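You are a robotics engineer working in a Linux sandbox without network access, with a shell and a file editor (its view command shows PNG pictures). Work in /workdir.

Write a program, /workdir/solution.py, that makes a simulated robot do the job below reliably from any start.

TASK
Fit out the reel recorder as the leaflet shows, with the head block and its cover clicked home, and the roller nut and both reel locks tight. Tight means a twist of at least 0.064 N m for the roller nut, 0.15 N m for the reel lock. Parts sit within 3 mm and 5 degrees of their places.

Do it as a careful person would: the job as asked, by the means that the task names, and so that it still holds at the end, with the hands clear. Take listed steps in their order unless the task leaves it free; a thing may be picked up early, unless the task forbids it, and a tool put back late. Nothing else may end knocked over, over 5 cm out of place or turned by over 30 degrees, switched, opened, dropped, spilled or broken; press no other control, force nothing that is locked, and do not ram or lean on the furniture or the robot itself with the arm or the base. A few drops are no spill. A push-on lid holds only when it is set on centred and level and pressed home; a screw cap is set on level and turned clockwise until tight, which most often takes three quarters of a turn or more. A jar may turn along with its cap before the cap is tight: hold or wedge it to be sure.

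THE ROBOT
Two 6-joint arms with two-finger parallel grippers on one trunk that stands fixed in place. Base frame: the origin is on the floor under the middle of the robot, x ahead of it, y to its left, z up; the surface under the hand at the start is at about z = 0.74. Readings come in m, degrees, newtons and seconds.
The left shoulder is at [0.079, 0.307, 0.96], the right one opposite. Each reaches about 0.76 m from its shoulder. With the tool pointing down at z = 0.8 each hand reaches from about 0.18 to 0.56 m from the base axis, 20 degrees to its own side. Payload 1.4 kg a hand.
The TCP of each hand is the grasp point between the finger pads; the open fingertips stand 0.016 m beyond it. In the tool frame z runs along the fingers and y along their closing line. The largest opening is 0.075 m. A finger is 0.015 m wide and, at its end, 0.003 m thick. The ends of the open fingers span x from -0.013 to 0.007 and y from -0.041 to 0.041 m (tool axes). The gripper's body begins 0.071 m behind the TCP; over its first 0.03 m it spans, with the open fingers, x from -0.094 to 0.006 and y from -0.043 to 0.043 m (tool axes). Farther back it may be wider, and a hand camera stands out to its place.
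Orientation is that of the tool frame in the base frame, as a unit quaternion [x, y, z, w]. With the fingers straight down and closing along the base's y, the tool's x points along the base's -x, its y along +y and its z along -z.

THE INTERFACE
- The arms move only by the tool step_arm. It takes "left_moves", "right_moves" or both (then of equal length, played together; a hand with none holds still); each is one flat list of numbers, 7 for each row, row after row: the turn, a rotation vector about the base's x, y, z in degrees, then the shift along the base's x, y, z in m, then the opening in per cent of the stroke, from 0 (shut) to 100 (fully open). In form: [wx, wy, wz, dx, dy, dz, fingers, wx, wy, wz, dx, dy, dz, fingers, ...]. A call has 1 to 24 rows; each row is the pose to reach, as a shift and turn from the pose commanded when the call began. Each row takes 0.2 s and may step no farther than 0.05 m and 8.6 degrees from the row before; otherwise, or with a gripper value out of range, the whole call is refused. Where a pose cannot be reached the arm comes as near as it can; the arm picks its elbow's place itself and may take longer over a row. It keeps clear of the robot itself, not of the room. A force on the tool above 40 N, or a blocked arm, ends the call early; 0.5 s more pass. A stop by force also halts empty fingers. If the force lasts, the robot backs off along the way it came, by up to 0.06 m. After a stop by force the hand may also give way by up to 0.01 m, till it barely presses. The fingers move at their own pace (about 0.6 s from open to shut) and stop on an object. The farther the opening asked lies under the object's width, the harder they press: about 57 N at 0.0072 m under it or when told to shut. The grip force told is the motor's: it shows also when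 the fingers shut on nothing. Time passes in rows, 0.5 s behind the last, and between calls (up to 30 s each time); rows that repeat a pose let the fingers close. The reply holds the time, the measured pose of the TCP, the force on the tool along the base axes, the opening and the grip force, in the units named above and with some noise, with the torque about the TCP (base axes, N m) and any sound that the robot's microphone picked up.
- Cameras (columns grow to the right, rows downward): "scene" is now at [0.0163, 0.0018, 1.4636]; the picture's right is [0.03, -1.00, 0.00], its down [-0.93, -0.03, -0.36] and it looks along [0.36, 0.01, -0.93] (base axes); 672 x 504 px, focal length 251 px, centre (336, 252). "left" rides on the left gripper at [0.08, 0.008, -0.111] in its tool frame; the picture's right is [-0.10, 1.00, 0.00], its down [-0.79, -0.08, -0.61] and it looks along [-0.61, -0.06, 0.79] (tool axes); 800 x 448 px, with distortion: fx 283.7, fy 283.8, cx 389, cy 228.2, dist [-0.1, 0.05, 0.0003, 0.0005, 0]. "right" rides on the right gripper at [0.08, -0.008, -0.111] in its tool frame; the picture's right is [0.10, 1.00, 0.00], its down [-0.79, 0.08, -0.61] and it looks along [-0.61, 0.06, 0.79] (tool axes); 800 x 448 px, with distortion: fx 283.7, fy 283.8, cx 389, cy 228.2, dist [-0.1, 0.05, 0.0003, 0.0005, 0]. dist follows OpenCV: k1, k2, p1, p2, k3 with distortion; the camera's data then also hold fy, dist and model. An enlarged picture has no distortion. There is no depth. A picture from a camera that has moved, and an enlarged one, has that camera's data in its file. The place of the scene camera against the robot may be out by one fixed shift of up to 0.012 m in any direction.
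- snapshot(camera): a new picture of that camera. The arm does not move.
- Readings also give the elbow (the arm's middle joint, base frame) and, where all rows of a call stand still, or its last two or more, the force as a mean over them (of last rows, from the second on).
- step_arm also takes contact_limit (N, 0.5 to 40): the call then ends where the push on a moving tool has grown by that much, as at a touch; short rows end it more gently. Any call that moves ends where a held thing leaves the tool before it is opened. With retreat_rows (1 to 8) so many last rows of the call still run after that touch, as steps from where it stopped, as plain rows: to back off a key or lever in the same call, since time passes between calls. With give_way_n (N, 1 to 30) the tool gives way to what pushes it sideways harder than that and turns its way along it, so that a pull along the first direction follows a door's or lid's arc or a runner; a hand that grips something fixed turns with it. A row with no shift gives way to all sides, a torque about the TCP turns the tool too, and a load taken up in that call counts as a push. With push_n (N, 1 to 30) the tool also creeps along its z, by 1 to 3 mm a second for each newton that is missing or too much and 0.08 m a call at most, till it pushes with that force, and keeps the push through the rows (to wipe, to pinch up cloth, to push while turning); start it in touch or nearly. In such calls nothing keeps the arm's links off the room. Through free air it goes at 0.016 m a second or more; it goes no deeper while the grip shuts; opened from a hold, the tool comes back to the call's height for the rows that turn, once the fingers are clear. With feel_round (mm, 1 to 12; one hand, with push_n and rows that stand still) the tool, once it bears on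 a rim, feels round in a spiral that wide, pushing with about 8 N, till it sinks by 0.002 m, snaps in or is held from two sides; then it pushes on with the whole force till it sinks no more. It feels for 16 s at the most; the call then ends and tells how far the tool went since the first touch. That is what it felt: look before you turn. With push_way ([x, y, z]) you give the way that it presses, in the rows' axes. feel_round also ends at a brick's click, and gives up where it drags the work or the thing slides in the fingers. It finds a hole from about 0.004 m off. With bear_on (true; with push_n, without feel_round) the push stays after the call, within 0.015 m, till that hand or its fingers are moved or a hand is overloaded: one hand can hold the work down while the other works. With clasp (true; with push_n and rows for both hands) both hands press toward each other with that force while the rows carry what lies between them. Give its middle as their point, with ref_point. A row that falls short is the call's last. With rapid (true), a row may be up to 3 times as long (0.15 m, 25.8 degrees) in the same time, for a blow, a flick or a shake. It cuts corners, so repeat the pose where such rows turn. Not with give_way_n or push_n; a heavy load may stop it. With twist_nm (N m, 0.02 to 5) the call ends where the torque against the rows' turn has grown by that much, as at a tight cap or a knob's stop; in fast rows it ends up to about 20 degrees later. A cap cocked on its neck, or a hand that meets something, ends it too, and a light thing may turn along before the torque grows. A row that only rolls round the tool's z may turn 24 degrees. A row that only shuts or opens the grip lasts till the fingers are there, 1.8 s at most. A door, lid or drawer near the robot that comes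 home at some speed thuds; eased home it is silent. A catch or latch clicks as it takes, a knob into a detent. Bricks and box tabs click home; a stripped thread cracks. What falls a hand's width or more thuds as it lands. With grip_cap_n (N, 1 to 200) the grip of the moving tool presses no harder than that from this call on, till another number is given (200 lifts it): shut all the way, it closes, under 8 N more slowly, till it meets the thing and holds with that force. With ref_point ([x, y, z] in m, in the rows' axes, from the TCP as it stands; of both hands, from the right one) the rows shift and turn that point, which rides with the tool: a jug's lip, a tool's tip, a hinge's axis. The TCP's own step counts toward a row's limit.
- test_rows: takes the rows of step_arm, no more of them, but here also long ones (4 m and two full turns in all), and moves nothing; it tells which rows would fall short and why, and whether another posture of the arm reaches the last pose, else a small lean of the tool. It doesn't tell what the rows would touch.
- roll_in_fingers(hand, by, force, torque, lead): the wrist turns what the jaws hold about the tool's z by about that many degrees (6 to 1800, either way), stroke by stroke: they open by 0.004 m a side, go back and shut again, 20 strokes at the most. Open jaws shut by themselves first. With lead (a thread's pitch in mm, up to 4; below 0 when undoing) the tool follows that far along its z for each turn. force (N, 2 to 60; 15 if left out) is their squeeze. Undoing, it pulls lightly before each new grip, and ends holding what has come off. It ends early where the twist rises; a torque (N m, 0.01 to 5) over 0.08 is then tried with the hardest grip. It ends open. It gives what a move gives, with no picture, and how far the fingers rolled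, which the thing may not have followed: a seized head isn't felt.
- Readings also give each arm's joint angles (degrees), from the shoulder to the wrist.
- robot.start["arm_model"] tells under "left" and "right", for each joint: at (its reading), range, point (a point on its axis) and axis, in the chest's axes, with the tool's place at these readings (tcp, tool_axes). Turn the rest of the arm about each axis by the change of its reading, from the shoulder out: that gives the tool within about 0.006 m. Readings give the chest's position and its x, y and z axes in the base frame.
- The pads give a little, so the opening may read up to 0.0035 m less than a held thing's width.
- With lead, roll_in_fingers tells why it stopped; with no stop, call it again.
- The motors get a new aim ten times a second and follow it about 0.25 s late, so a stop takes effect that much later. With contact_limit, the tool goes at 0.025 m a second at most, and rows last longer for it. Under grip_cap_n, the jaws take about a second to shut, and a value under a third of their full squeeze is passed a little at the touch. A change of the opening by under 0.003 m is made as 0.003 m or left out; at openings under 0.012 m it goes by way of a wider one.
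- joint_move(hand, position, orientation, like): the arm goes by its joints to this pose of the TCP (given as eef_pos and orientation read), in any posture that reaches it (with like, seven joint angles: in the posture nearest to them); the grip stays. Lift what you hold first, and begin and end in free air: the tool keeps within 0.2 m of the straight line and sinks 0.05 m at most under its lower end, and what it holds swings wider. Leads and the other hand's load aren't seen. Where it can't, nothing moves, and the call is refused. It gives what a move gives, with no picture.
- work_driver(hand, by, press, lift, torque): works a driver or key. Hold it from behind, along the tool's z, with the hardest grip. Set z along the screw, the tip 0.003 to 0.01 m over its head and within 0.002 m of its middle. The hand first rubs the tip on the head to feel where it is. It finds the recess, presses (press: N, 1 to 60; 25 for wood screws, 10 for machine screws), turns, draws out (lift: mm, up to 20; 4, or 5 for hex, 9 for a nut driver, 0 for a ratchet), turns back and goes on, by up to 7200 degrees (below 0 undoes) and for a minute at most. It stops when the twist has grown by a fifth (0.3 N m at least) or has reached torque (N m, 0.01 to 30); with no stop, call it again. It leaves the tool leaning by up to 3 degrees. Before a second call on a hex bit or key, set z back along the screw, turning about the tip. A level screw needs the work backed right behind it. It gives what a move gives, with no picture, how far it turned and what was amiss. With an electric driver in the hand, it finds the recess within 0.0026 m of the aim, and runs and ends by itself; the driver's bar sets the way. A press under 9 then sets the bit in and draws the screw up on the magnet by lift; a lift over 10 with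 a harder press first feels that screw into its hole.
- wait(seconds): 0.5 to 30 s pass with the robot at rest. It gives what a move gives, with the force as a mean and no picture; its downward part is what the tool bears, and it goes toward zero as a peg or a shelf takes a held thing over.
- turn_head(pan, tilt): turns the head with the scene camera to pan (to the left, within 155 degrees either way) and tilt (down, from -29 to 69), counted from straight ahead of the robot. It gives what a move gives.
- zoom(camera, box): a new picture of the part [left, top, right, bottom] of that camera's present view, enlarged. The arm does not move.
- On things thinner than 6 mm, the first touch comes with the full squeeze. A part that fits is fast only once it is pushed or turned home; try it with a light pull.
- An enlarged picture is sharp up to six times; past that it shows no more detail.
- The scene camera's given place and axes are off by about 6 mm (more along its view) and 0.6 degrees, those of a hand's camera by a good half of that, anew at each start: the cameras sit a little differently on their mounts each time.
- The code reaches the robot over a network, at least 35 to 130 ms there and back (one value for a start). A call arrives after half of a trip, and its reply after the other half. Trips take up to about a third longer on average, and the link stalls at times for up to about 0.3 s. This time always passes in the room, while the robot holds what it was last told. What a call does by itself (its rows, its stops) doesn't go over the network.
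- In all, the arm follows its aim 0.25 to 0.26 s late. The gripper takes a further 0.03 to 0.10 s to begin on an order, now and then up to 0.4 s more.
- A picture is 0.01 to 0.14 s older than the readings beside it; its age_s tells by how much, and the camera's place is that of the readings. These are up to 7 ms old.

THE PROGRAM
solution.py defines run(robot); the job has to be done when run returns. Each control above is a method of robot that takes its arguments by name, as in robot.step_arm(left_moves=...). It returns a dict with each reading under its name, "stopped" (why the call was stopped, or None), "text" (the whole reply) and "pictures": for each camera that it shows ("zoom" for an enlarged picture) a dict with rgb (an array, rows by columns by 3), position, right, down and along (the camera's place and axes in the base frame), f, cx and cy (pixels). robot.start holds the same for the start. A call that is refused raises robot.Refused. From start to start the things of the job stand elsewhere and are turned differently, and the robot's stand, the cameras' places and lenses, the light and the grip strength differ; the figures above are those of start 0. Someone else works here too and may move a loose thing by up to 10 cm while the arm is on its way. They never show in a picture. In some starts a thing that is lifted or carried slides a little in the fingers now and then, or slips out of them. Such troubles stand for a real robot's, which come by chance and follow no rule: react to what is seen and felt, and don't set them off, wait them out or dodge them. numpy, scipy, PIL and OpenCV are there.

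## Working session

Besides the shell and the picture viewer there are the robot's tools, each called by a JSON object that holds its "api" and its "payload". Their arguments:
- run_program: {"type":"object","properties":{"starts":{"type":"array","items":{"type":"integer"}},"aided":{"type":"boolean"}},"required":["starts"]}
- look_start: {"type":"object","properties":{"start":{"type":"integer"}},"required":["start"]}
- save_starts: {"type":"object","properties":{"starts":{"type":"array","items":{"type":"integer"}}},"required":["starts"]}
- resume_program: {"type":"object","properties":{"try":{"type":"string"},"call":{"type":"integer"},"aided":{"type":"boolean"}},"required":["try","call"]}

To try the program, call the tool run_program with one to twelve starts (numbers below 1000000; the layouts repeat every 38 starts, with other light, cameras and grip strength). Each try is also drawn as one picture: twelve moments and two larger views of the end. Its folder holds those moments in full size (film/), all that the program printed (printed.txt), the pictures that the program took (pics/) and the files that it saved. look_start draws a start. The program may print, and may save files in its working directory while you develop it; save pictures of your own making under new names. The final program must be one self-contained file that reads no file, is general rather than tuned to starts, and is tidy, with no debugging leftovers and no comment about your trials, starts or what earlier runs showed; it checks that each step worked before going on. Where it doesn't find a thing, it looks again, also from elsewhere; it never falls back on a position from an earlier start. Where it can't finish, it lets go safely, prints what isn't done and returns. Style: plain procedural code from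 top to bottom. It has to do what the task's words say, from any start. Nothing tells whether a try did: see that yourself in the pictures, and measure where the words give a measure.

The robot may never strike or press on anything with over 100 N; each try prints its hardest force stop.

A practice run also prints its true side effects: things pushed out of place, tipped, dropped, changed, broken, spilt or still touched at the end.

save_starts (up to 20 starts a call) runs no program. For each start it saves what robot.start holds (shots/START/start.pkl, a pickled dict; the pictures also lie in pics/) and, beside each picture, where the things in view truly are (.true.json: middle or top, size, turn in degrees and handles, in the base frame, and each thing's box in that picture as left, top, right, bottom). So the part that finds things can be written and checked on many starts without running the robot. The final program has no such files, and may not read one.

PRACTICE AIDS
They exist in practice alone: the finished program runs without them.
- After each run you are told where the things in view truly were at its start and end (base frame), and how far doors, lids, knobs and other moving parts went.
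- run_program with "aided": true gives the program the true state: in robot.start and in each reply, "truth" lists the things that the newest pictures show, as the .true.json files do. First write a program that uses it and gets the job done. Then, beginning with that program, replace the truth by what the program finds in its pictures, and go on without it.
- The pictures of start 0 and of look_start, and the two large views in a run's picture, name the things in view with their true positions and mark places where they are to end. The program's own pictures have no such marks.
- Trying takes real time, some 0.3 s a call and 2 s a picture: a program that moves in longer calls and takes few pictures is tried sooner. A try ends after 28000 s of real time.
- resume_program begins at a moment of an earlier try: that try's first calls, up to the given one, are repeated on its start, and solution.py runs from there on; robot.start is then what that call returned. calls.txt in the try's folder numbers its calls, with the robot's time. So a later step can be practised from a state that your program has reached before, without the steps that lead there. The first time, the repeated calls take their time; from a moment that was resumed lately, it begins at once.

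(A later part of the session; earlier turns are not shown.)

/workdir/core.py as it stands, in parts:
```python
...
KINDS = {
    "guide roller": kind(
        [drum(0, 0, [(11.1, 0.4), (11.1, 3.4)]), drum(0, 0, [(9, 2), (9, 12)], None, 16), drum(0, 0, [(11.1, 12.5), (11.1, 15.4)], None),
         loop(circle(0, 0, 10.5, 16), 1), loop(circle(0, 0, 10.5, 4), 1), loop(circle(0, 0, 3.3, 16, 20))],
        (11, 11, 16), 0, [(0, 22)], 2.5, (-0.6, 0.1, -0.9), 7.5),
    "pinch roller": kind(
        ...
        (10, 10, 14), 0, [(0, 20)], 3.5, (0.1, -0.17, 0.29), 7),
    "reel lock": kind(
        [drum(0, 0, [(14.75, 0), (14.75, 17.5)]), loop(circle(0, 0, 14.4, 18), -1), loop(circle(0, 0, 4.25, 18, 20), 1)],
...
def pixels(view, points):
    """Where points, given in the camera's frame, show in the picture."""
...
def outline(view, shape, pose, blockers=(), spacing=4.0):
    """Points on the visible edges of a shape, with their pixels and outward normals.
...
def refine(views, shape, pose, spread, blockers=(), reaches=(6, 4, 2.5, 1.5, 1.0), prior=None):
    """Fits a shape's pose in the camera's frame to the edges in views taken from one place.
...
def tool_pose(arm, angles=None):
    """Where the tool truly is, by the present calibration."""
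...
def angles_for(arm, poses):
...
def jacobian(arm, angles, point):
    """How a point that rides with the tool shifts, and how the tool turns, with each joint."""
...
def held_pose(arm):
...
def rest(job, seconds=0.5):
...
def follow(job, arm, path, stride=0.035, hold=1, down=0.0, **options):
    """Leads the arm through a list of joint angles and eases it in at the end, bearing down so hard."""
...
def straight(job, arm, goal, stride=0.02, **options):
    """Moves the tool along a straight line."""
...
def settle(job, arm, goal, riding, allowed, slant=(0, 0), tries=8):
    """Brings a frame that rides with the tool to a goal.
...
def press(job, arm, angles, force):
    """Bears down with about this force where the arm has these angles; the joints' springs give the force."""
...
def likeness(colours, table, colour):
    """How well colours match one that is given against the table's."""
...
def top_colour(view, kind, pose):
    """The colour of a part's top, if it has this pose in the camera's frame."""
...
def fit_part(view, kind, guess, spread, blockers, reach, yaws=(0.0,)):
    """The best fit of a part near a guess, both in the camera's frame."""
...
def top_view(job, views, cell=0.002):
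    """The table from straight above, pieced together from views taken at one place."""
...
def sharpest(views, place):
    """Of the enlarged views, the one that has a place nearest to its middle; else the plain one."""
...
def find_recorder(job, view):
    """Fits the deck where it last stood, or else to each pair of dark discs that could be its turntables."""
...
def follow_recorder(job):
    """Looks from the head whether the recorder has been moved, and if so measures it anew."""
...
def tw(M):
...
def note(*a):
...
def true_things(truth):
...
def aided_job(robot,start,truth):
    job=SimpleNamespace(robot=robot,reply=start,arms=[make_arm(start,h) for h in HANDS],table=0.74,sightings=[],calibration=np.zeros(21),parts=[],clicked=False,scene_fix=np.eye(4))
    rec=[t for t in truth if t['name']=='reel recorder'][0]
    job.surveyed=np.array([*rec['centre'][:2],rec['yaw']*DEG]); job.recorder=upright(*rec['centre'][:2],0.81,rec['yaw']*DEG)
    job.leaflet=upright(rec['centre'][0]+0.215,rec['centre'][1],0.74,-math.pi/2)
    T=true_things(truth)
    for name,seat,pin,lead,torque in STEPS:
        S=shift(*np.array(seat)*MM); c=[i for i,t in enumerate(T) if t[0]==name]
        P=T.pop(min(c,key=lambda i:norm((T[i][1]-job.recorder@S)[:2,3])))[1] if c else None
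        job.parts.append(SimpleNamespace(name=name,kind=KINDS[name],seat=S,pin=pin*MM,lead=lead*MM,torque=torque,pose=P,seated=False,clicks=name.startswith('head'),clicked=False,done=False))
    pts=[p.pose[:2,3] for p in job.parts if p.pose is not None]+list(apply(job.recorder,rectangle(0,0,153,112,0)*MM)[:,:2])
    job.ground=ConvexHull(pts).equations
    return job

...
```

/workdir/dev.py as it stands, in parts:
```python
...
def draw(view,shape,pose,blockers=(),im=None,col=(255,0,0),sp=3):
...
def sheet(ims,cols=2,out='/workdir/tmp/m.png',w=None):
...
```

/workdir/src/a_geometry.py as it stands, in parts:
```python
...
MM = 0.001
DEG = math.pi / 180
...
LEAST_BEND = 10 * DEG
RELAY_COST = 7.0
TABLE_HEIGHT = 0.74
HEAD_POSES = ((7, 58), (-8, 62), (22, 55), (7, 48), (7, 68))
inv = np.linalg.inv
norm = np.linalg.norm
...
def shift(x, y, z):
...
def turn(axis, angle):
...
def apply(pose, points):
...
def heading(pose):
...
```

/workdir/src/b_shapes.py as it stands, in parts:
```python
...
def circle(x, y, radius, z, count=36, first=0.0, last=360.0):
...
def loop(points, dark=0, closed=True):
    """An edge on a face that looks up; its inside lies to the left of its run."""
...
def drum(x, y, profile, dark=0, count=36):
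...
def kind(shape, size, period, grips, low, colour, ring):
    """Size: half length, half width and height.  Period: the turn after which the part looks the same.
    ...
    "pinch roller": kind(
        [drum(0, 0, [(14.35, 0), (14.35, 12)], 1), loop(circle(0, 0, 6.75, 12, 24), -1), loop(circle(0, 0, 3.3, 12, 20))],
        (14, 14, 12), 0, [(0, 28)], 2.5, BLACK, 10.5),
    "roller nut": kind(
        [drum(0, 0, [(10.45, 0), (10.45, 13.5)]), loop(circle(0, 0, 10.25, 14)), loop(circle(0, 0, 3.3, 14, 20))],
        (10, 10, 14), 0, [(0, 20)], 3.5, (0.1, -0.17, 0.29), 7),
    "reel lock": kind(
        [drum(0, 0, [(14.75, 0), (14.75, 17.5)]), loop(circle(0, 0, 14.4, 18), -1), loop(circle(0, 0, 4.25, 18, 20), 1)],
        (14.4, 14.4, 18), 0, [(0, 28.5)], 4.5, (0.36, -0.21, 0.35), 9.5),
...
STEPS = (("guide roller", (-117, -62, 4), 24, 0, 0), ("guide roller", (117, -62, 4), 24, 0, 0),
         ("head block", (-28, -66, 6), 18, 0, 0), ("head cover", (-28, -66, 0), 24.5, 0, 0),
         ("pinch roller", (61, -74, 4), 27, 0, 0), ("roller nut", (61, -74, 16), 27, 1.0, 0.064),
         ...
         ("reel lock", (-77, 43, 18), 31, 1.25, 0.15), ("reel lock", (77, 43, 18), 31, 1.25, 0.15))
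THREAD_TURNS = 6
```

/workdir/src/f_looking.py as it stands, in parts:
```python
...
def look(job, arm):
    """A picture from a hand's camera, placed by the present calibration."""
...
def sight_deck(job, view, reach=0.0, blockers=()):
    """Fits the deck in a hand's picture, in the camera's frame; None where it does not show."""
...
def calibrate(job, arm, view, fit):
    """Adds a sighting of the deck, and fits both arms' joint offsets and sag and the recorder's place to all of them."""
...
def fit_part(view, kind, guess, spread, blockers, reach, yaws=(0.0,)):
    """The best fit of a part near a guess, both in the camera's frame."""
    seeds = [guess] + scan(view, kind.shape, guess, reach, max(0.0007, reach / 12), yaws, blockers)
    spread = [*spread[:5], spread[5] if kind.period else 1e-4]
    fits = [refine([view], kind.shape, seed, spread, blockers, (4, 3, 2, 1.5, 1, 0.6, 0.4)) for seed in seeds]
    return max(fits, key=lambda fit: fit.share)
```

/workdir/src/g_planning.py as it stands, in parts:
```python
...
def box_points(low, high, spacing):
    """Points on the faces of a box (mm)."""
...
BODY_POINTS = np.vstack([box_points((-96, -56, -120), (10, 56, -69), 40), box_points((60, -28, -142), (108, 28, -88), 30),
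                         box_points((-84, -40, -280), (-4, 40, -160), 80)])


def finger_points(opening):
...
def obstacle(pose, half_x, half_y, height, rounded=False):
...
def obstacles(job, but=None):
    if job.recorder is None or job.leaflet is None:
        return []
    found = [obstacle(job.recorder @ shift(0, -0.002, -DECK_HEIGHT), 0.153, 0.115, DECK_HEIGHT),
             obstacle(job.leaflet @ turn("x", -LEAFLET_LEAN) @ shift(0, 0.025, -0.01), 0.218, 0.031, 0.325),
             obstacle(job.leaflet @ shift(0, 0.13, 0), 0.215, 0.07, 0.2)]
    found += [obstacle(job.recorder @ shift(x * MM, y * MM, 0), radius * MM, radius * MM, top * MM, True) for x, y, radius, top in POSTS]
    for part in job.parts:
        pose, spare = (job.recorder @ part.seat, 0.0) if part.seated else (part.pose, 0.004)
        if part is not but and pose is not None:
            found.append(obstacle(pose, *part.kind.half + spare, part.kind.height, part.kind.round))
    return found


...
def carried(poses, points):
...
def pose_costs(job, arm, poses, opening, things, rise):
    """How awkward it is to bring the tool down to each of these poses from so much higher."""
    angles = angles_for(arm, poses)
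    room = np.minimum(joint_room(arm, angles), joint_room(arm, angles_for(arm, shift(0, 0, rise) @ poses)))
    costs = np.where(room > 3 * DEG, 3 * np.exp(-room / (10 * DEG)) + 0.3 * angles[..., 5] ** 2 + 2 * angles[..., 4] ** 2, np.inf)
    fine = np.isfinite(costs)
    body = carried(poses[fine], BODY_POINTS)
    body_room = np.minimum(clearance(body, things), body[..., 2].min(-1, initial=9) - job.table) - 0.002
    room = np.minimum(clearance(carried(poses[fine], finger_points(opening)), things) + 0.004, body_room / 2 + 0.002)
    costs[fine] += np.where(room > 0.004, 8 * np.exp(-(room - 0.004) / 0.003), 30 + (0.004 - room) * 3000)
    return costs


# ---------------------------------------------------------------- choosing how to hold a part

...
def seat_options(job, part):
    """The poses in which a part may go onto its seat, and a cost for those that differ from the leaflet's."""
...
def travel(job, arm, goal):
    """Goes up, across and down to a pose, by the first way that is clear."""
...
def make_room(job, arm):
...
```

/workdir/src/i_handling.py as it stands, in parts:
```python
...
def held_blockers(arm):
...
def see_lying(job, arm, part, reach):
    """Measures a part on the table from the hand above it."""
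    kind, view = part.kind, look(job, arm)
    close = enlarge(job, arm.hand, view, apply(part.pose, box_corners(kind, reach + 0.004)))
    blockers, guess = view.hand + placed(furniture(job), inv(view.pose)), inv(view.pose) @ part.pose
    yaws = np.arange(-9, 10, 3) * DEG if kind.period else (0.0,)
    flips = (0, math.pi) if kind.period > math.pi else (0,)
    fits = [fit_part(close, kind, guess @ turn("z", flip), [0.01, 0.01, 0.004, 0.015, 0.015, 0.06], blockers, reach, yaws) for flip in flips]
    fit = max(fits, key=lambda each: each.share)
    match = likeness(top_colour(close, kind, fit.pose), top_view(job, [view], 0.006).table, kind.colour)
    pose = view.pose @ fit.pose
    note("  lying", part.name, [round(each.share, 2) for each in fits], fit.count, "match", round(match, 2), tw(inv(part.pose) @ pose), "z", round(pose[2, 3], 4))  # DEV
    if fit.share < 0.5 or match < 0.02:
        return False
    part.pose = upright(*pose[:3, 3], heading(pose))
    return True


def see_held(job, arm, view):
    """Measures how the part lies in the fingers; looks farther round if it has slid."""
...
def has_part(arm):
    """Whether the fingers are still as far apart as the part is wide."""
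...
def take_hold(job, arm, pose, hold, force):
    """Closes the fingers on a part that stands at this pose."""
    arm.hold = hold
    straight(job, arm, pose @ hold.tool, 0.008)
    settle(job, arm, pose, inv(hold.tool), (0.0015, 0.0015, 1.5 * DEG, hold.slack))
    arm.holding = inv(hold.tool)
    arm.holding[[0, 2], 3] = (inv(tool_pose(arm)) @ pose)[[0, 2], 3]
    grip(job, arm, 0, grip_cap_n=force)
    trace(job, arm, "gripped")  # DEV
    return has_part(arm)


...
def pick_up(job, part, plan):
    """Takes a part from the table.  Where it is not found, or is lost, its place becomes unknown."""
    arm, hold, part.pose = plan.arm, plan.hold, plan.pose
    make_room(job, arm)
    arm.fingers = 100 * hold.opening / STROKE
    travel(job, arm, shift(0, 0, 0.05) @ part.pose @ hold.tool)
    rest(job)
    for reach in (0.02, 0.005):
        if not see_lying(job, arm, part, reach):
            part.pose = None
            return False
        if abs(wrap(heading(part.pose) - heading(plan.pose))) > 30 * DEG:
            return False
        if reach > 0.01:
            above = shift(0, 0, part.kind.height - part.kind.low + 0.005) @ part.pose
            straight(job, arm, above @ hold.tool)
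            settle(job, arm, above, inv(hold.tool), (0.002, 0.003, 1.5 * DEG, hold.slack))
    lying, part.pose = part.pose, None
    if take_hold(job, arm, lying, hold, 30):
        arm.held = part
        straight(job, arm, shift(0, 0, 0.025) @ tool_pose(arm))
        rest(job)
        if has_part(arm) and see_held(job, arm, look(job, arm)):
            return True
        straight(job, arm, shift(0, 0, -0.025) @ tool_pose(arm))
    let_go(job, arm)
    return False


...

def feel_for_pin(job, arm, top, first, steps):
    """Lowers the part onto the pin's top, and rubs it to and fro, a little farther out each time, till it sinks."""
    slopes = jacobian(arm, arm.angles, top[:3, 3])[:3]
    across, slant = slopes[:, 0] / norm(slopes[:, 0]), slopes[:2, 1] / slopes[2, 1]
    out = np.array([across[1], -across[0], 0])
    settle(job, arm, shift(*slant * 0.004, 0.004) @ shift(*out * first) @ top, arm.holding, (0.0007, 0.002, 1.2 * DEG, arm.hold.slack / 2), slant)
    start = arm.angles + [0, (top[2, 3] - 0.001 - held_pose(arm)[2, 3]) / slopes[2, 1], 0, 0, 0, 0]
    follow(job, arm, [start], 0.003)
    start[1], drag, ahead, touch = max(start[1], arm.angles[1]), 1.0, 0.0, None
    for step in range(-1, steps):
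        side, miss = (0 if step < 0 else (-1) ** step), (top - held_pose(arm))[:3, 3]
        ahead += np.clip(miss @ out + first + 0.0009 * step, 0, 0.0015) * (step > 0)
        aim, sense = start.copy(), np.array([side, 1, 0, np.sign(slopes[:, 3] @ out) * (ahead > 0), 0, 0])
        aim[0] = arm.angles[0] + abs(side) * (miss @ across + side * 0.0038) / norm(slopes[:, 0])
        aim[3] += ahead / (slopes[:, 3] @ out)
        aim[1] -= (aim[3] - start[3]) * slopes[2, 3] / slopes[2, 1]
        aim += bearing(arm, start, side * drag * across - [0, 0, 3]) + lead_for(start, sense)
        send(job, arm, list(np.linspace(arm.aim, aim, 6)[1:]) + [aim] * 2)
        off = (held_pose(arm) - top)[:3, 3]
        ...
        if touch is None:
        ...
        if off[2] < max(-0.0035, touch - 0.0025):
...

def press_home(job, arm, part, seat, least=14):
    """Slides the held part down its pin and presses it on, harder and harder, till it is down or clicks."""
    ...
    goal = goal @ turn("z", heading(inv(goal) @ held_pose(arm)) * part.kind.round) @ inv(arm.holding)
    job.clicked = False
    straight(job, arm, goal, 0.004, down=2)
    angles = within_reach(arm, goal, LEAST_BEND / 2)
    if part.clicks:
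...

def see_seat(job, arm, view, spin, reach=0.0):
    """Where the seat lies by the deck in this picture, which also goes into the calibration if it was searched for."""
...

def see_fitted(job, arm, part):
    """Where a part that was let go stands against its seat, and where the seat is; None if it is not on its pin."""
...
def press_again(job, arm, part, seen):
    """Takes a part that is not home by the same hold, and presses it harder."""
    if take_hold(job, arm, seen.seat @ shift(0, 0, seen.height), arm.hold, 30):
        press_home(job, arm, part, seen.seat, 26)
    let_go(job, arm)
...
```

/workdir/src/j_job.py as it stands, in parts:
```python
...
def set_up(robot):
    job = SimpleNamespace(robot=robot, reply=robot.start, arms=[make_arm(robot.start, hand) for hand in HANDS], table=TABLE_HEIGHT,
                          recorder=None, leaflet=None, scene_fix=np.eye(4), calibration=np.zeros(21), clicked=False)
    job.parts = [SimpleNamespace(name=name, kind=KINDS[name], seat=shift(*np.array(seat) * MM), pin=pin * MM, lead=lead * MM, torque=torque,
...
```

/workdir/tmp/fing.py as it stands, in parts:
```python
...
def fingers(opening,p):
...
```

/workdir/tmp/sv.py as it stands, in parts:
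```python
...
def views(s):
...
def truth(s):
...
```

View /workdir/tmp/m.png

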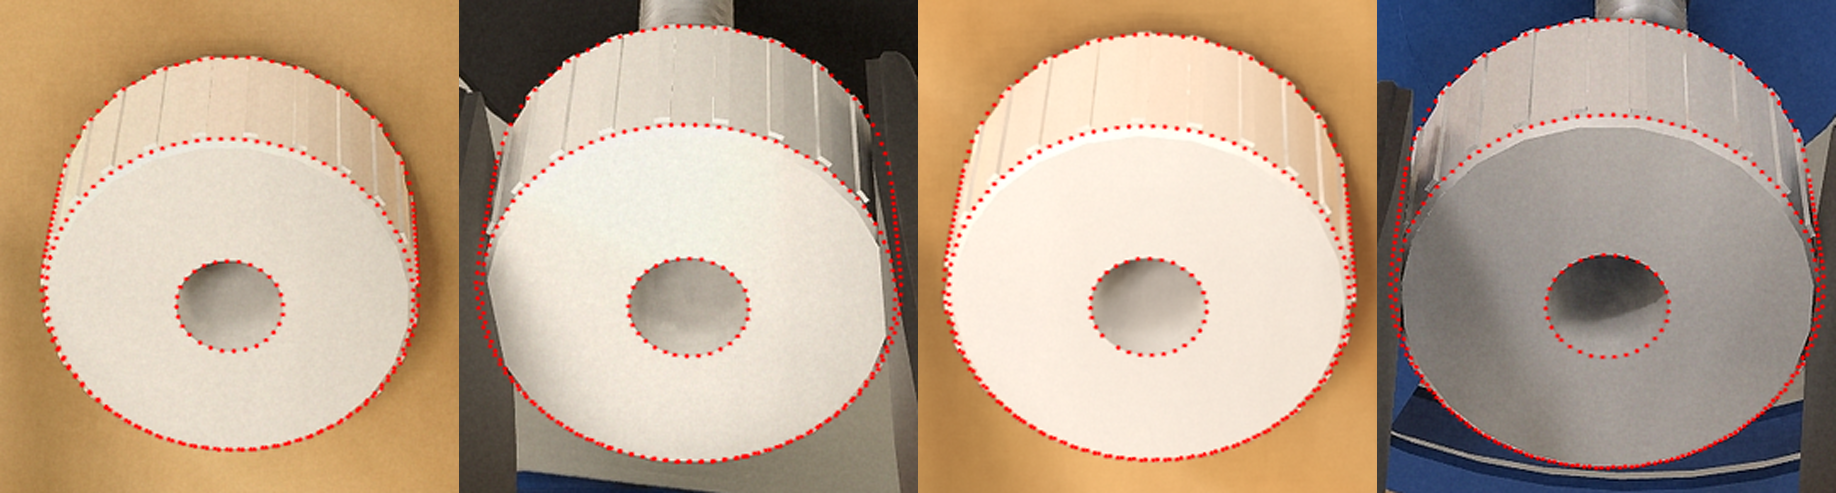

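```bash
cd /workdir && python3 - <<'EOF'
def sub(path, old, new):
    s=open(path).read()
    assert s.count(old)==1,(path,old[:60],s.count(old))
    open(path,'w').write(s.replace(old,new))
def between(path, a, b, new):
    s=open(path).read(); i=s.index(a); j=s.index(b,i)
    open(path,'w').write(s[:i]+new+s[j:])
B='src/b_shapes.py'
sub(B,"[drum(0, 0, [(14.35, 0), (14.35, 12)], 1), loop(circle(0, 0, 6.75, 12, 24), -1), loop(circle(0, 0, 3.3, 12, 20))]",
      "[drum(0, 0, [(14.35, 0.5), (14.35, 11.3), (13.7, 12)], 1), loop(circle(0, 0, 6.55, 12, 24), -1), loop(circle(0, 0, 3.3, 12, 20))]")
sub(B,"[drum(0, 0, [(10.45, 0), (10.45, 13.5)]), loop(circle(0, 0, 10.25, 14)), loop(circle(0, 0, 3.3, 14, 20))]",
      "[drum(0, 0, [(10.35, 4), (10.35, 13)]), loop(circle(0, 0, 9.6, 14)), loop(circle(0, 0, 3.25, 14, 20))]")
sub(B,"[drum(0, 0, [(14.75, 0), (14.75, 17.5)]), loop(circle(0, 0, 14.4, 18), -1), loop(circle(0, 0, 4.25, 18, 20), 1)]",
      "[drum(0, 0, [(14.6, 4.8), (14.6, 16.8), (13.6, 18)]), loop(circle(0, 0, 14.2, 17.4), -1), loop(circle(0, 0, 4.15, 18, 20), 1)]")
sub(B,'("head cover", (-28, -66, 0), 24.5, 0, 0)','("head cover", (-28, -66, 0), 6, 0, 0)')
sub(B,"THREAD_TURNS = 6","THREAD_TURNS = 6\nBLOCK_TOP = 0.025")
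sub('src/a_geometry.py',"RELAY_COST = 7.0\n","RELAY_COST = 7.0\nHOVER = 0.004\n")

F='src/f_looking.py'
sub(F,"""    fits = [refine([view], kind.shape, seed, spread, blockers, (4, 3, 2, 1.5, 1, 0.6, 0.4)) for seed in seeds]
    return max(fits, key=lambda fit: fit.share)
""","""    fits = [refine([view], kind.shape, seed, spread, blockers, (4, 3, 2, 1.5, 1, 0.6, 0.4)) for seed in seeds]
    best = max(fits, key=lambda fit: fit.share).pose
    for step in (-0.005, 0.005):
        seed = shift(*best[:3, 3] / norm(best[:3, 3]) * step) @ best
        fits.append(refine([view], kind.shape, seed, spread, blockers, (2, 1.5, 1, 0.6, 0.4), guess))
    return max(fits, key=lambda fit: fit.share)
""".replace(", guess))",", best))"))

G='src/g_planning.py'
sub(G,"""                         box_points((-84, -40, -280), (-4, 40, -160), 80)])
""","""                         box_points((-84, -40, -280), (-4, 40, -160), 80)])
SIGHT_POINTS = np.array([(28, 0, -39), (44, 0, -61), (60, 0, -83)]) * MM
""")
sub(G,"""    if job.recorder is None or job.leaflet is None:
        return []
    found = [obstacle(job.recorder""","""    if job.recorder is None or job.leaflet is None:
        return []
    found = [obstacle(shift(0.035, 0, job.table), 0.11, 0.4, 0.183),  # the plate that the arms stand on
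             obstacle(job.recorder""")
sub(G,"""    body = carried(poses[fine], BODY_POINTS)
""","""    body = carried(poses[fine], np.vstack([BODY_POINTS, SIGHT_POINTS]))
""")
sub(G,"""    return costs


# ---------------------------------------------------------------- choosing""","""    for eye in job.poor_views:
        costs += 5 * np.exp(-(norm((poses @ arm.mount)[..., :3, 3] - eye, axis=-1) / 0.05) ** 2)
    return costs


# ---------------------------------------------------------------- choosing""")
sub('src/j_job.py',"calibration=np.zeros(21), clicked=False)","calibration=np.zeros(21), clicked=False, poor_views=[])")

I='src/i_handling.py'
sub(I,"    if fit.share < 0.5 or match < 0.02:\n","    if fit.share < (0.5 if match > 0.02 else 0.8) or abs(pose[2, 3] - job.table) > 0.012:\n")
sub(I,"""            part.pose = None
            return False
        if abs""","""            job.poor_views.append((part.pose @ hold.tool @ arm.mount)[:3, 3])
            part.pose = None
            return False
        if abs""")
sub(I,"(0.0015, 0.0015, 1.5 * DEG, hold.slack))\n    arm.holding","(0.0015, 0.0018, 1.5 * DEG, hold.slack), tries=3)\n    arm.holding")
between(I,"def feel_for_pin(","def press_home(","")
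between(I,"def see_seat(","def see_fitted(",'''def see_seat(job, arm, view, seat, reach=0.0):
    """Places the seat by the deck in this picture, which also goes into the calibration if it was searched for."""
    fit = sight_deck(job, view, reach, held_blockers(arm))
    if fit and reach:
        calibrate(job, arm, view, fit)
    if fit:
        seat.pose = view.pose @ fit.pose @ seat.on_deck
    return fit is not None


def bring_over_seat(job, arm, part):
    """Carries the part to above its pin; gives its seat, turned as suits the arm, or None if the part is lost."""
    for attempt in range(2):
        poses, unlike = seat_options(job, part)
        tools = poses @ inv(arm.holding)
        steering = 1.2 * np.cos(angles_for(arm, tools)[:, 5]) ** 2 * (not part.kind.period)
        pose = poses[np.argmin(pose_costs(job, arm, tools, arm.hold.opening, obstacles(job, part), 0.035) + unlike + steering)]
        seat = SimpleNamespace(pose=pose, on_deck=inv(job.recorder) @ pose, rise=part.pin - part.seat[2, 3])
        make_room(job, arm)
        travel(job, arm, shift(0, 0, max(part.pin, BLOCK_TOP) - part.seat[2, 3] + 0.025) @ pose @ inv(arm.holding))
        rest(job)
        view = look(job, arm)
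        if not has_part(arm) or not see_held(job, arm, view):
            return None
        if see_seat(job, arm, view, seat, 0.015):
            return seat
        if attempt == 0:
            follow_recorder(job)
    return seat


def dip(job, arm, seat, aside, allowed):
    """Lines the part up by sight and lowers it onto the pin with the shoulder alone, which keeps the other joints' play out of it."""
    slope = jacobian(arm, arm.angles, held_pose(arm)[:3, 3])[:3, 1]
    slant, top = slope[:2] / slope[2], shift(aside, 0, seat.rise)
    for attempt in range(8):
        limits = (allowed * (1 + attempt / 8), 0.0017, 1.2 * DEG, arm.hold.slack / 2)
        if not settle(job, arm, shift(*slant * HOVER, HOVER) @ seat.pose @ top, arm.holding, limits, slant, 3) and attempt:
            break
        see_seat(job, arm, look(job, arm), seat)
    note("  lined up", attempt, "roll %.0f" % (arm.angles[5] / DEG))  # DEV
    drop = (held_pose(arm) - seat.pose @ top)[2, 3] + 0.002
    follow(job, arm, [arm.angles - [0, drop / slope[2], 0, 0, 0, 0]], 0.003)
    press(job, arm, arm.angles, 4)


def see_contact(job, arm, seat):
    """Where the held part's foot is, counted from the top of the pin; None if it has slid in the fingers."""
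    view, before = look(job, arm), arm.holding
    see_seat(job, arm, view, seat)
    see_held(job, arm, view)
    old, new = (apply(inv(arm.mount) @ holding, [0, 0, arm.held.kind.height]) for holding in (before, arm.holding))
    if not has_part(arm) or norm(np.cross(old, new)) / norm(old) > 0.0007:
        return None
    arm.holding = before
    note("CONTACT", arm.held.name, tw(inv(seat.pose @ shift(0, 0, seat.rise)) @ held_pose(arm)))  # DEV
    return (inv(seat.pose) @ held_pose(arm))[:3, 3] - [0, 0, seat.rise]


def lift_off(job, arm, seat, height):
    """Raises the held part straight up to this height over the top of the pin."""
    straight(job, arm, shift(0, 0, max(0.0, (seat.pose - held_pose(arm))[2, 3] + seat.rise + height)) @ tool_pose(arm), 0.006)


def find_pin(job, arm, part, seat):
    """Gets the part started on its pin.

    One camera tells poorly how far off the held part is, so the part is first stood on the
    pin's top beside its hole: there its height, and with that its distance, is known.
    """
    dip(job, arm, seat, 0.004, 0.001)
    foot = see_contact(job, arm, seat)
    if foot is None or abs(foot[2]) > 0.005:
        return False
    ray = (held_pose(arm) - tool_pose(arm) @ arm.mount)[:3, 3]
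    arm.holding = inv(tool_pose(arm)) @ shift(*-ray * foot[2] / ray[2]) @ held_pose(arm)
    for _ in range(4):
        lift_off(job, arm, seat, HOVER)
        dip(job, arm, seat, 0.0, 0.0005)
        foot = see_contact(job, arm, seat)
        if foot is not None and foot[2] > -0.002 and norm(foot[:2]) < 0.0012:
            press(job, arm, arm.angles, 20 if part.clicks else 10)
            foot = see_contact(job, arm, seat)
        if foot is None or foot[2] < -0.002:
            return foot is not None and norm(foot[:2]) < 0.003
    return False


def put_on(job, arm, part):
    """Gets the held part onto its pin and presses it down."""
    seat = bring_over_seat(job, arm, part)
    if seat is None:
        return False
    above = shift(0, 0, max(part.pin, BLOCK_TOP) - part.seat[2, 3] + 0.008) @ seat.pose
    straight(job, arm, above @ inv(arm.holding), 0.008)
    settle(job, arm, above, arm.holding, (0.0015, 0.003, 1.5 * DEG, arm.hold.slack), tries=3)
    see_seat(job, arm, look(job, arm), seat)
    job.clicked = False
    for _ in range(4):
        straight(job, arm, seat.pose @ shift(0, 0, seat.rise + 0.007) @ inv(arm.holding), 0.005)
        if find_pin(job, arm, part, seat):
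            press_home(job, arm, part, seat.pose)
            part.seat = seat.on_deck @ turn("z", heading(inv(seat.pose) @ held_pose(arm)) * part.kind.round)
            return True
        lift_off(job, arm, seat, 0.007)
        if not has_part(arm) or not see_held(job, arm, look(job, arm)):
            break
    lift_off(job, arm, seat, 0.035)
    return False


''')
sub(I,"""    job.clicked = False
    straight(job, arm, goal, 0.004, down=2)""","""    straight(job, arm, goal, 0.004, down=2)""")
sub(I,"""    if take_hold(job, arm, seen.seat @ shift(0, 0, seen.height), arm.hold, 30):
""","""    job.clicked = False
    if take_hold(job, arm, seen.seat @ shift(0, 0, seen.height), arm.hold, 30):
""")
EOF
sed -i 's/parts=\[\],clicked=False,scene_fix/parts=[],clicked=False,poor_views=[],scene_fix/' devlib.txt
python3 build.py dev && cd tmp && timeout 560 python3 sv4.py 2>&1 | cut -c1-330
```

```text
38 rec [16.89  9.23  4.03  0.06 -0.09 -0.09] leaflet [655.63   9.04 -89.09] 1.9
   roller 0.90[4,-0] 0.88[3,-0] 0.02 | roller 0.99[3,0] 0.23 0.18 0.15 0.05 | er nut 0.83[6,0] 0.46 0.36 0.35 0.06 | l lock 0.72 0.67[3,0] 0.66[5,0] 0.31 0.23 |  block 0.97[5,1] |  cover 0.97[4,1] 0.30 0.25 0.19 0.04 | d reel 0.96[2,-2] | e reel 0.96[7,-2] 13.6
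39 rec [ 1.84 -6.54 -3.26  0.02  0.02  0.15] leaflet [665.25 152.07 -89.96] 2.0
   roller 0.91[3,0] 0.89[3,-0] 0.01 | roller 0.94[4,-0] 0.39 0.39 0.23 0.22 | er nut 0.86[4,0] 0.45 0.44 0.38 0.04 | l lock 0.78[4,-0] 0.72[6,-0] 0.56 0.51 0.32 |  block 0.93[4,1] |  cover 0.94[3,0] 0.91[3,0] 0.28 0.23 0.10 | d reel 0.90[1,-3] | e reel 0.94[4,3] 13.0
40 rec [  5.58   1.61 -10.7    0.01   0.04  -0.05] leaflet [612.94 -26.35 -90.4 ] 2.1
   roller 0.86[7,0] 0.72[3,-0] 0.01 | roller 0.99[4,-0] 0.39 0.31 0.26 0.16 | er nut 0.92[8,-0] 0.46 0.41 0.41 0.06 | l lock 0.87[5,0] 0.81[8,0] 0.49 0.48 0.20 |  block 0.98[6,-1] |  cover 0.70[6,-0] 0.38 0.26 0.22 0.04 | d reel 0.96[7,2] | e reel 0.95[5,2] 13.6
43 rec [ 4.7  11.49 -8.66  0.21 -0.05 -1.4 ] leaflet [723.02  71.21 -91.09] 2.0
   roller 0.91[10,0] 0.90[6,0] 0.01 | roller 1.00[9,-0] 0.39 0.32 0.30 0.22 | er nut 0.94[11,0] 0.46 0.42 0.25 0.04 | l lock 0.79[5,-0] 0.70[10,0] 0.55 0.51 0.25 |  block 0.96[6,-2] |  cover 0.99[9,-0] 0.60 0.28 0.04 0.04 | d reel 0.95[8,-4] | e reel 0.95[5,-4] 14.4
44 rec [-6.79 -1.99 -9.82  0.03 -0.3   0.39] leaflet [610.72 -90.55 -87.89] 1.9
   roller 0.93[10,0] 0.90[8,-0] 0.01 | roller 1.00[10,-0] 0.30 0.28 0.22 0.18 | er nut 0.95[6,-0] 0.49 0.42 0.39 0.07 | l lock 0.98[6,0] 0.87[6,0] 0.59 0.25 0.06 |  block 0.97[7,-0] |  cover 0.87[5,1] 0.36 0.26 0.25 0.14 | d reel 0.93[5,3] | e reel 0.97[9,2] 13.1
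45 rec [11.57 -1.46 -5.32  0.07 -0.28  0.12] leaflet [698.42  43.55 -91.07] 2.2
   roller 0.90[1,-0] 0.89[5,-0] 0.01 | roller 0.96[1,0] 0.48 0.42 0.38 0.28 | er nut 0.94[7,-0] 0.57 0.54 0.42 0.05 | l lock 0.96[5,0] 0.71[1,-0] 0.52 0.24 0.04 |  block 0.96[1,-0] |  cover 0.95[5,-0] 0.30 0.24 0.06 0.06 | d reel 0.92[4,-3] | e reel 0.96[1,-3] 14.1
46 rec [-2.2  13.27 -0.99  0.08  0.1   0.48] leaflet [563.76 143.87 -90.16] 1.9
   roller 0.89[12,-0] 0.58[5,-0] 0.01 | roller 0.99[11,0] 0.28 0.18 0.15 0.14 | er nut 0.92[8,-0] 0.42 0.39 0.38 0.38 | l lock 0.69[8,-0] 0.64[12,0] 0.35 0.31 0.06 |  block 0.98[4,0] |  cover 0.85[5,1] 0.31 0.30 0.22 0.05 | d reel 0.97[5,3] | e reel 0.95[7,4] 13.4
50 rec [-12.48   3.33   7.76   0.25   0.17  -0.48] leaflet [653.31 202.8  -89.71] 2.2
   roller 0.89[7,-0] 0.78[18,0] 0.01 | roller 0.98[16,0] 0.38 0.29 0.26 0.18 | er nut 0.92[9,-0] 0.59 0.43 0.39 0.05 | l lock 0.65[5,0] 0.59[21,0] 0.34 0.27 0.03 |  block 0.97[8,-0] |  cover 0.88[7,0] 0.27 0.24 0.14 0.05 | d reel 0.95[7,2] | e reel 0.96[10,3] 13.2
54 rec [-4.25  0.13 -5.02 -0.09 -0.04 -0.44] leaflet [597.86 119.46 -89.74] 1.9
   roller 0.96[3,0] 0.89[2,-0] 0.01 | roller 0.98[5,-0] 0.48 0.41 0.36 0.23 | er nut 0.82[2,-0] 0.49 0.47 0.37 0.07 | l lock 0.89[2,0] 0.70[3,0] 0.47 0.30 0.21 |  block 0.90[6,-180] |  cover 0.91[2,0] 0.37 0.32 0.27 0.04 | d reel 0.92[1,-3] | e reel 0.95[2,3] 13.4
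55 rec [ 1.86  0.64 -6.34 -0.04  0.12 -0.78] leaflet [619.97 157.93 -92.83] 1.8
   roller 0.85[3,0] 0.85[6,0] 0.01 | roller 0.99[4,0] 0.41 0.27 0.25 0.16 | er nut 0.91[6,0] 0.52 0.47 0.44 0.04 | l lock 0.89[5,0] 0.82[5,-0] 0.60 0.60 0.22 |  block 0.98[4,-0] |  cover 0.99[6,0] 0.26 0.25 0.19 0.07 | d reel 0.92[5,-3] | e reel 0.95[4,-3] 12.2
56 rec [-9.75 -2.08 -8.5   0.14  0.15  0.2 ] leaflet [627.3   11.41 -90.33] 1.9
   roller 0.95[6,-0] 0.88[6,0] 0.02 | roller 0.99[10,-0] 0.48 0.39 0.38 0.14 | er nut 0.91[5,-0] 0.45 0.44 0.40 0.08 | l lock 0.88[4,-0] 0.88[5,0] 0.48 0.16 0.04 |  block 0.98[6,-0] |  cover 0.72[9,0] 0.34 0.29 0.10 0.07 | d reel 0.97[8,-2] | e reel 0.96[5,3] 12.2
57 rec [ 1.62  4.61 -2.1   0.18 -0.07  0.32] leaflet [669.01 192.9  -88.  ] 2.1
   roller 0.92[3,0] 0.71[3,0] 0.01 | roller 0.99[2,-0] 0.30 0.28 0.27 0.26 | er nut 0.93[2,0] 0.45 0.43 0.40 0.04 | l lock 0.68[3,-0] 0.67[3,-0] 0.58 0.44 0.24 |  block 0.95[1,-0] |  cover 0.98[2,-0] 0.27 0.25 0.12 0.06 | d reel 0.93[2,3] | e reel 0.97[3,3] 12.2
```

```bash
cd /workdir/tmp && cat sv.py && cat > sv5.py <<'EOF'
from sv import *
import core
ims=[]
for s,name in ((38,'reel lock'),(46,'reel lock'),(50,'reel lock'),(57,'reel lock'),(46,'guide roller'),(57,'guide roller'),(40,'guide roller'),(40,'head cover'),(56,'head cover')):
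    w,z=views(s); T=truth(s); job=SimpleNamespace(table=0.74,recorder=None,parts=[]); top=top_view(job,[w]+z); kind=KINDS[name]
    R=find_recorder(job,w); rec=[t for t in T if t['name']=='reel recorder'][0]; off=R[:3,3]-[*rec['centre'][:2],0.81]
    for n,P in true_things(T):
        if n!=name: continue
        P=shift(*off)@P; v=sharpest(top.views,P[:3,3]); into=inv(v.pose)
        f=fit_part(v,kind,into@P,[0.01,0.01,0.004,0.01,0.01,0.06],[],0.015,np.arange(0,kind.period or 1e-9,6*DEG))
        m=likeness(top_colour(v,kind,f.pose),top.table,kind.colour)
        c=pixels(v,apply(f.pose,[0,0,0.008])).astype(int); r=int(kind.half[0]*1.9*v.focal[0]/norm(f.pose[:3,3]))
        im=draw(v,kind.shape,f.pose,im=v.raw.copy(),sp=5); im=np.pad(im,((r,r),(r,r),(0,0)))[c[1]:c[1]+2*r,c[0]:c[0]+2*r]
        im=cv2.resize(im,(300,300),interpolation=cv2.INTER_CUBIC); cv2.putText(im,f'{s} {f.share:.2f} n{f.count} m{m:.2f}',(5,20),0,0.6,(0,0,255),2); ims.append(im)
sheet(ims,6)
EOF
python3 sv5.py > /dev/null
```

```text
import sys,os; sys.path.insert(0,'/workdir'); sys.path.insert(0,'/workdir/tmp')
from t2 import *
STARTS=[38,39,40,43,44,45,46,50,54,55,56,57]
def views(s):
    fs=sorted(glob.glob(f'/workdir/runs/012_start{s}/pics/*.png'))
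    z=[loadf(f) for f in fs if 'zoom' in f]; w=loadf([f for f in fs if 'scene' in f][-1]); return w,z
def truth(s):
    T={(t['name'],*t['centre']):t for t in alltruth(s%38)}
    for t in pickle.load(open(f'/workdir/runs/012_start{s}/truth.pkl','rb')): T[(t['name'],*t['centre'])]=t
    return list(T.values())
if __name__=='__main__':
    sheet([views(s)[0].raw for s in STARTS],4,w=480)
```

View /workdir/tmp/m.png

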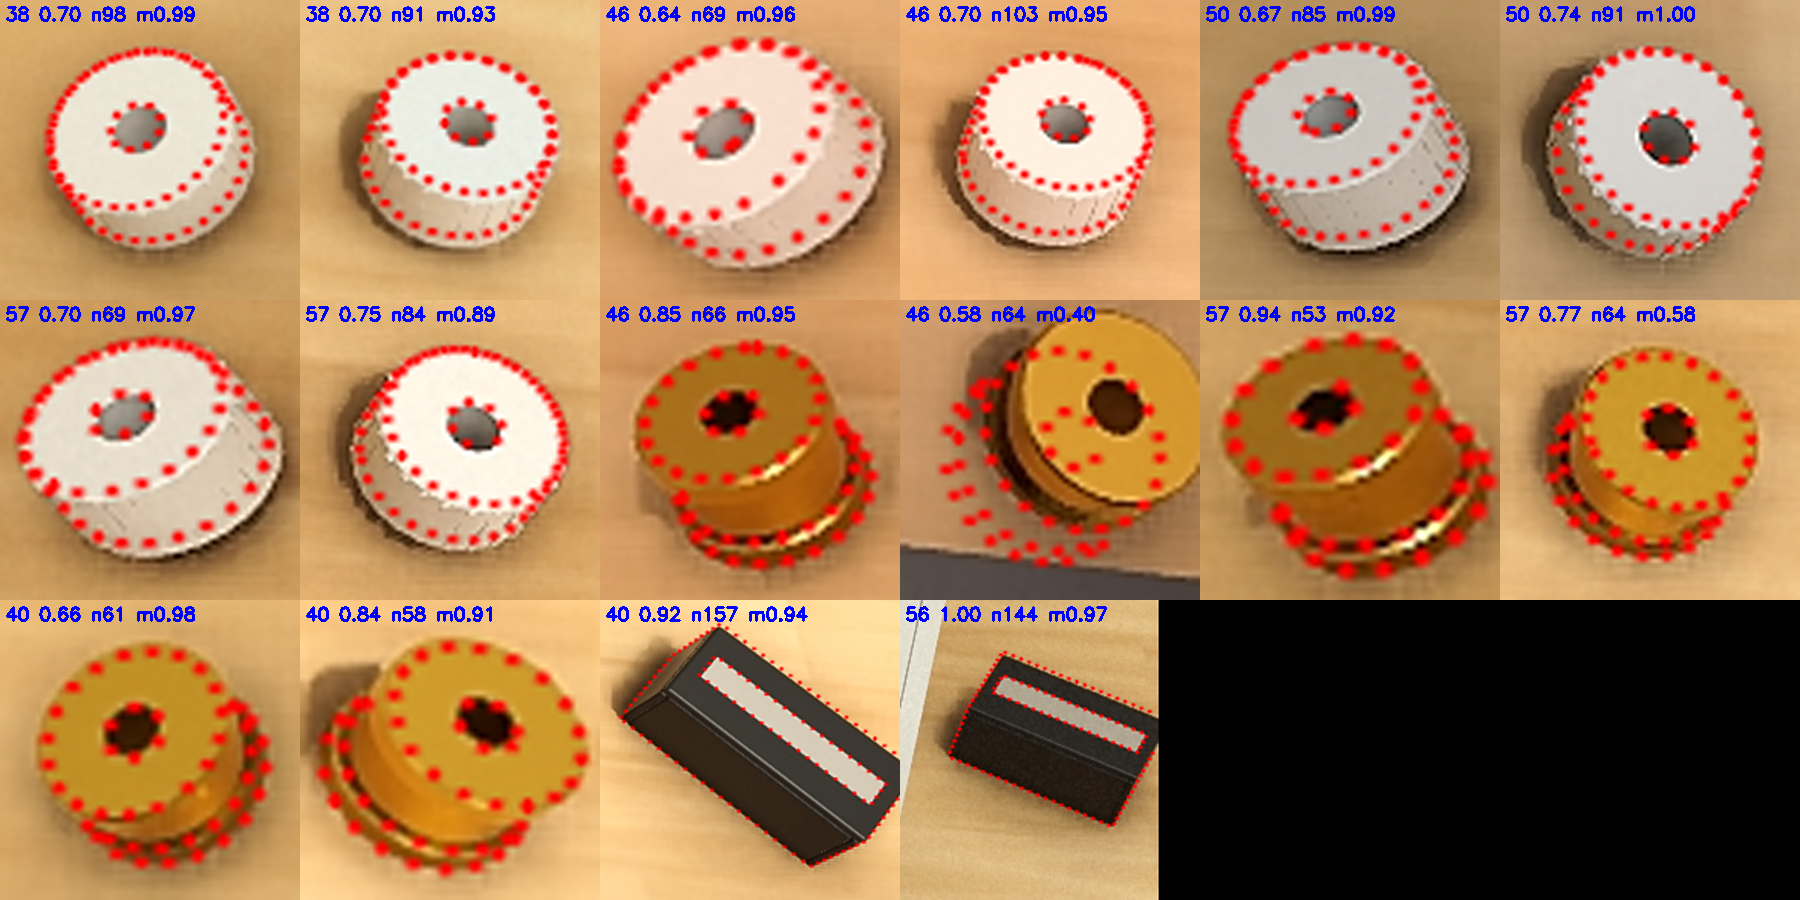

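```bash
cd /workdir/tmp && cat > sv6.py <<'EOF'
from sv import *
import core
ims=[]
for s,name in ((46,'reel lock'),(57,'reel lock'),(57,'roller nut'),(46,'roller nut')):
    w,z=views(s); T=truth(s); job=SimpleNamespace(table=0.74,recorder=None,parts=[]); top=top_view(job,[w]+z); kind=KINDS[name]
    R=find_recorder(job,w); rec=[t for t in T if t['name']=='reel recorder'][0]; off=R[:3,3]-[*rec['centre'][:2],0.81]
    for n,P in true_things(T):
        if n!=name: continue
        P=shift(*off)@P; v=sharpest(top.views,P[:3,3]); into=inv(v.pose)
        f=fit_part(v,kind,into@P,[0.01,0.01,0.004,0.01,0.01,0.06],[],0.015)
        print(s,name,tw(inv(into@P)@f.pose),v.focal,norm(f.pose[:3,3]))
        c=pixels(v,apply(f.pose,[0,0,0.008])).astype(int); r=int(kind.half[0]*1.7*v.focal[0]/norm(f.pose[:3,3]))
        im=np.pad(v.raw,((r,r),(r,r),(0,0)))[c[1]:c[1]+2*r,c[0]:c[0]+2*r]; k=600/(2*r)
        im=cv2.resize(im,(600,600),interpolation=cv2.INTER_CUBIC)
        e=outline(v,kind.shape,f.pose,(),1.5)
        for u in e.spots: cv2.circle(im,tuple(((u+0.5-c+r)*k).astype(int)),2,(255,0,0),-1)
        ims.append(im)
sheet(ims,3)
EOF
python3 sv6.py
```

```text
recorder [np.float64(0.99), np.float64(0.43), np.float64(0.21), np.float64(0.14), np.float64(0.19), np.float64(0.1)]
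46 reel lock [ -4.67 -10.83   0.61  -0.01  -0.    -0.  ] [1130.3 1130.3] 0.9594479571038669
46 reel lock [ 4.35  6.02  1.91 -0.02 -0.02 -0.  ] [1636.7 1636.7] 0.9434625800034765
recorder [np.float64(0.45), np.float64(0.22), np.float64(0.88), np.float64(0.18), np.float64(0.24), np.float64(0.15), np.float64(0.13), np.float64(0.09), np.float64(0.12), np.float64(0.08)]
57 reel lock [ 0.02 -4.16  0.65  0.01  0.02 -0.  ] [1272.2 1272.2] 1.0793481917939005
57 reel lock [-1.74  3.07  1.63  0.04  0.02 -0.  ] [1275.3 1275.3] 0.8867195045230268
recorder [np.float64(0.45), np.float64(0.22), np.float64(0.88), np.float64(0.18), np.float64(0.24), np.float64(0.15), np.float64(0.13), np.float64(0.09), np.float64(0.12), np.float64(0.08)]
57 roller nut [-2.8  -0.54  1.12 -0.03  0.02  0.  ] [1275.3 1275.3] 0.9129035319585245
recorder [np.float64(0.99), np.float64(0.43), np.float64(0.21), np.float64(0.14), np.float64(0.19), np.float64(0.1)]
46 roller nut [ 4.3   6.83  0.68  0.01 -0.02  0.  ] [1296.5 1296.5] 0.9404282123274267
```

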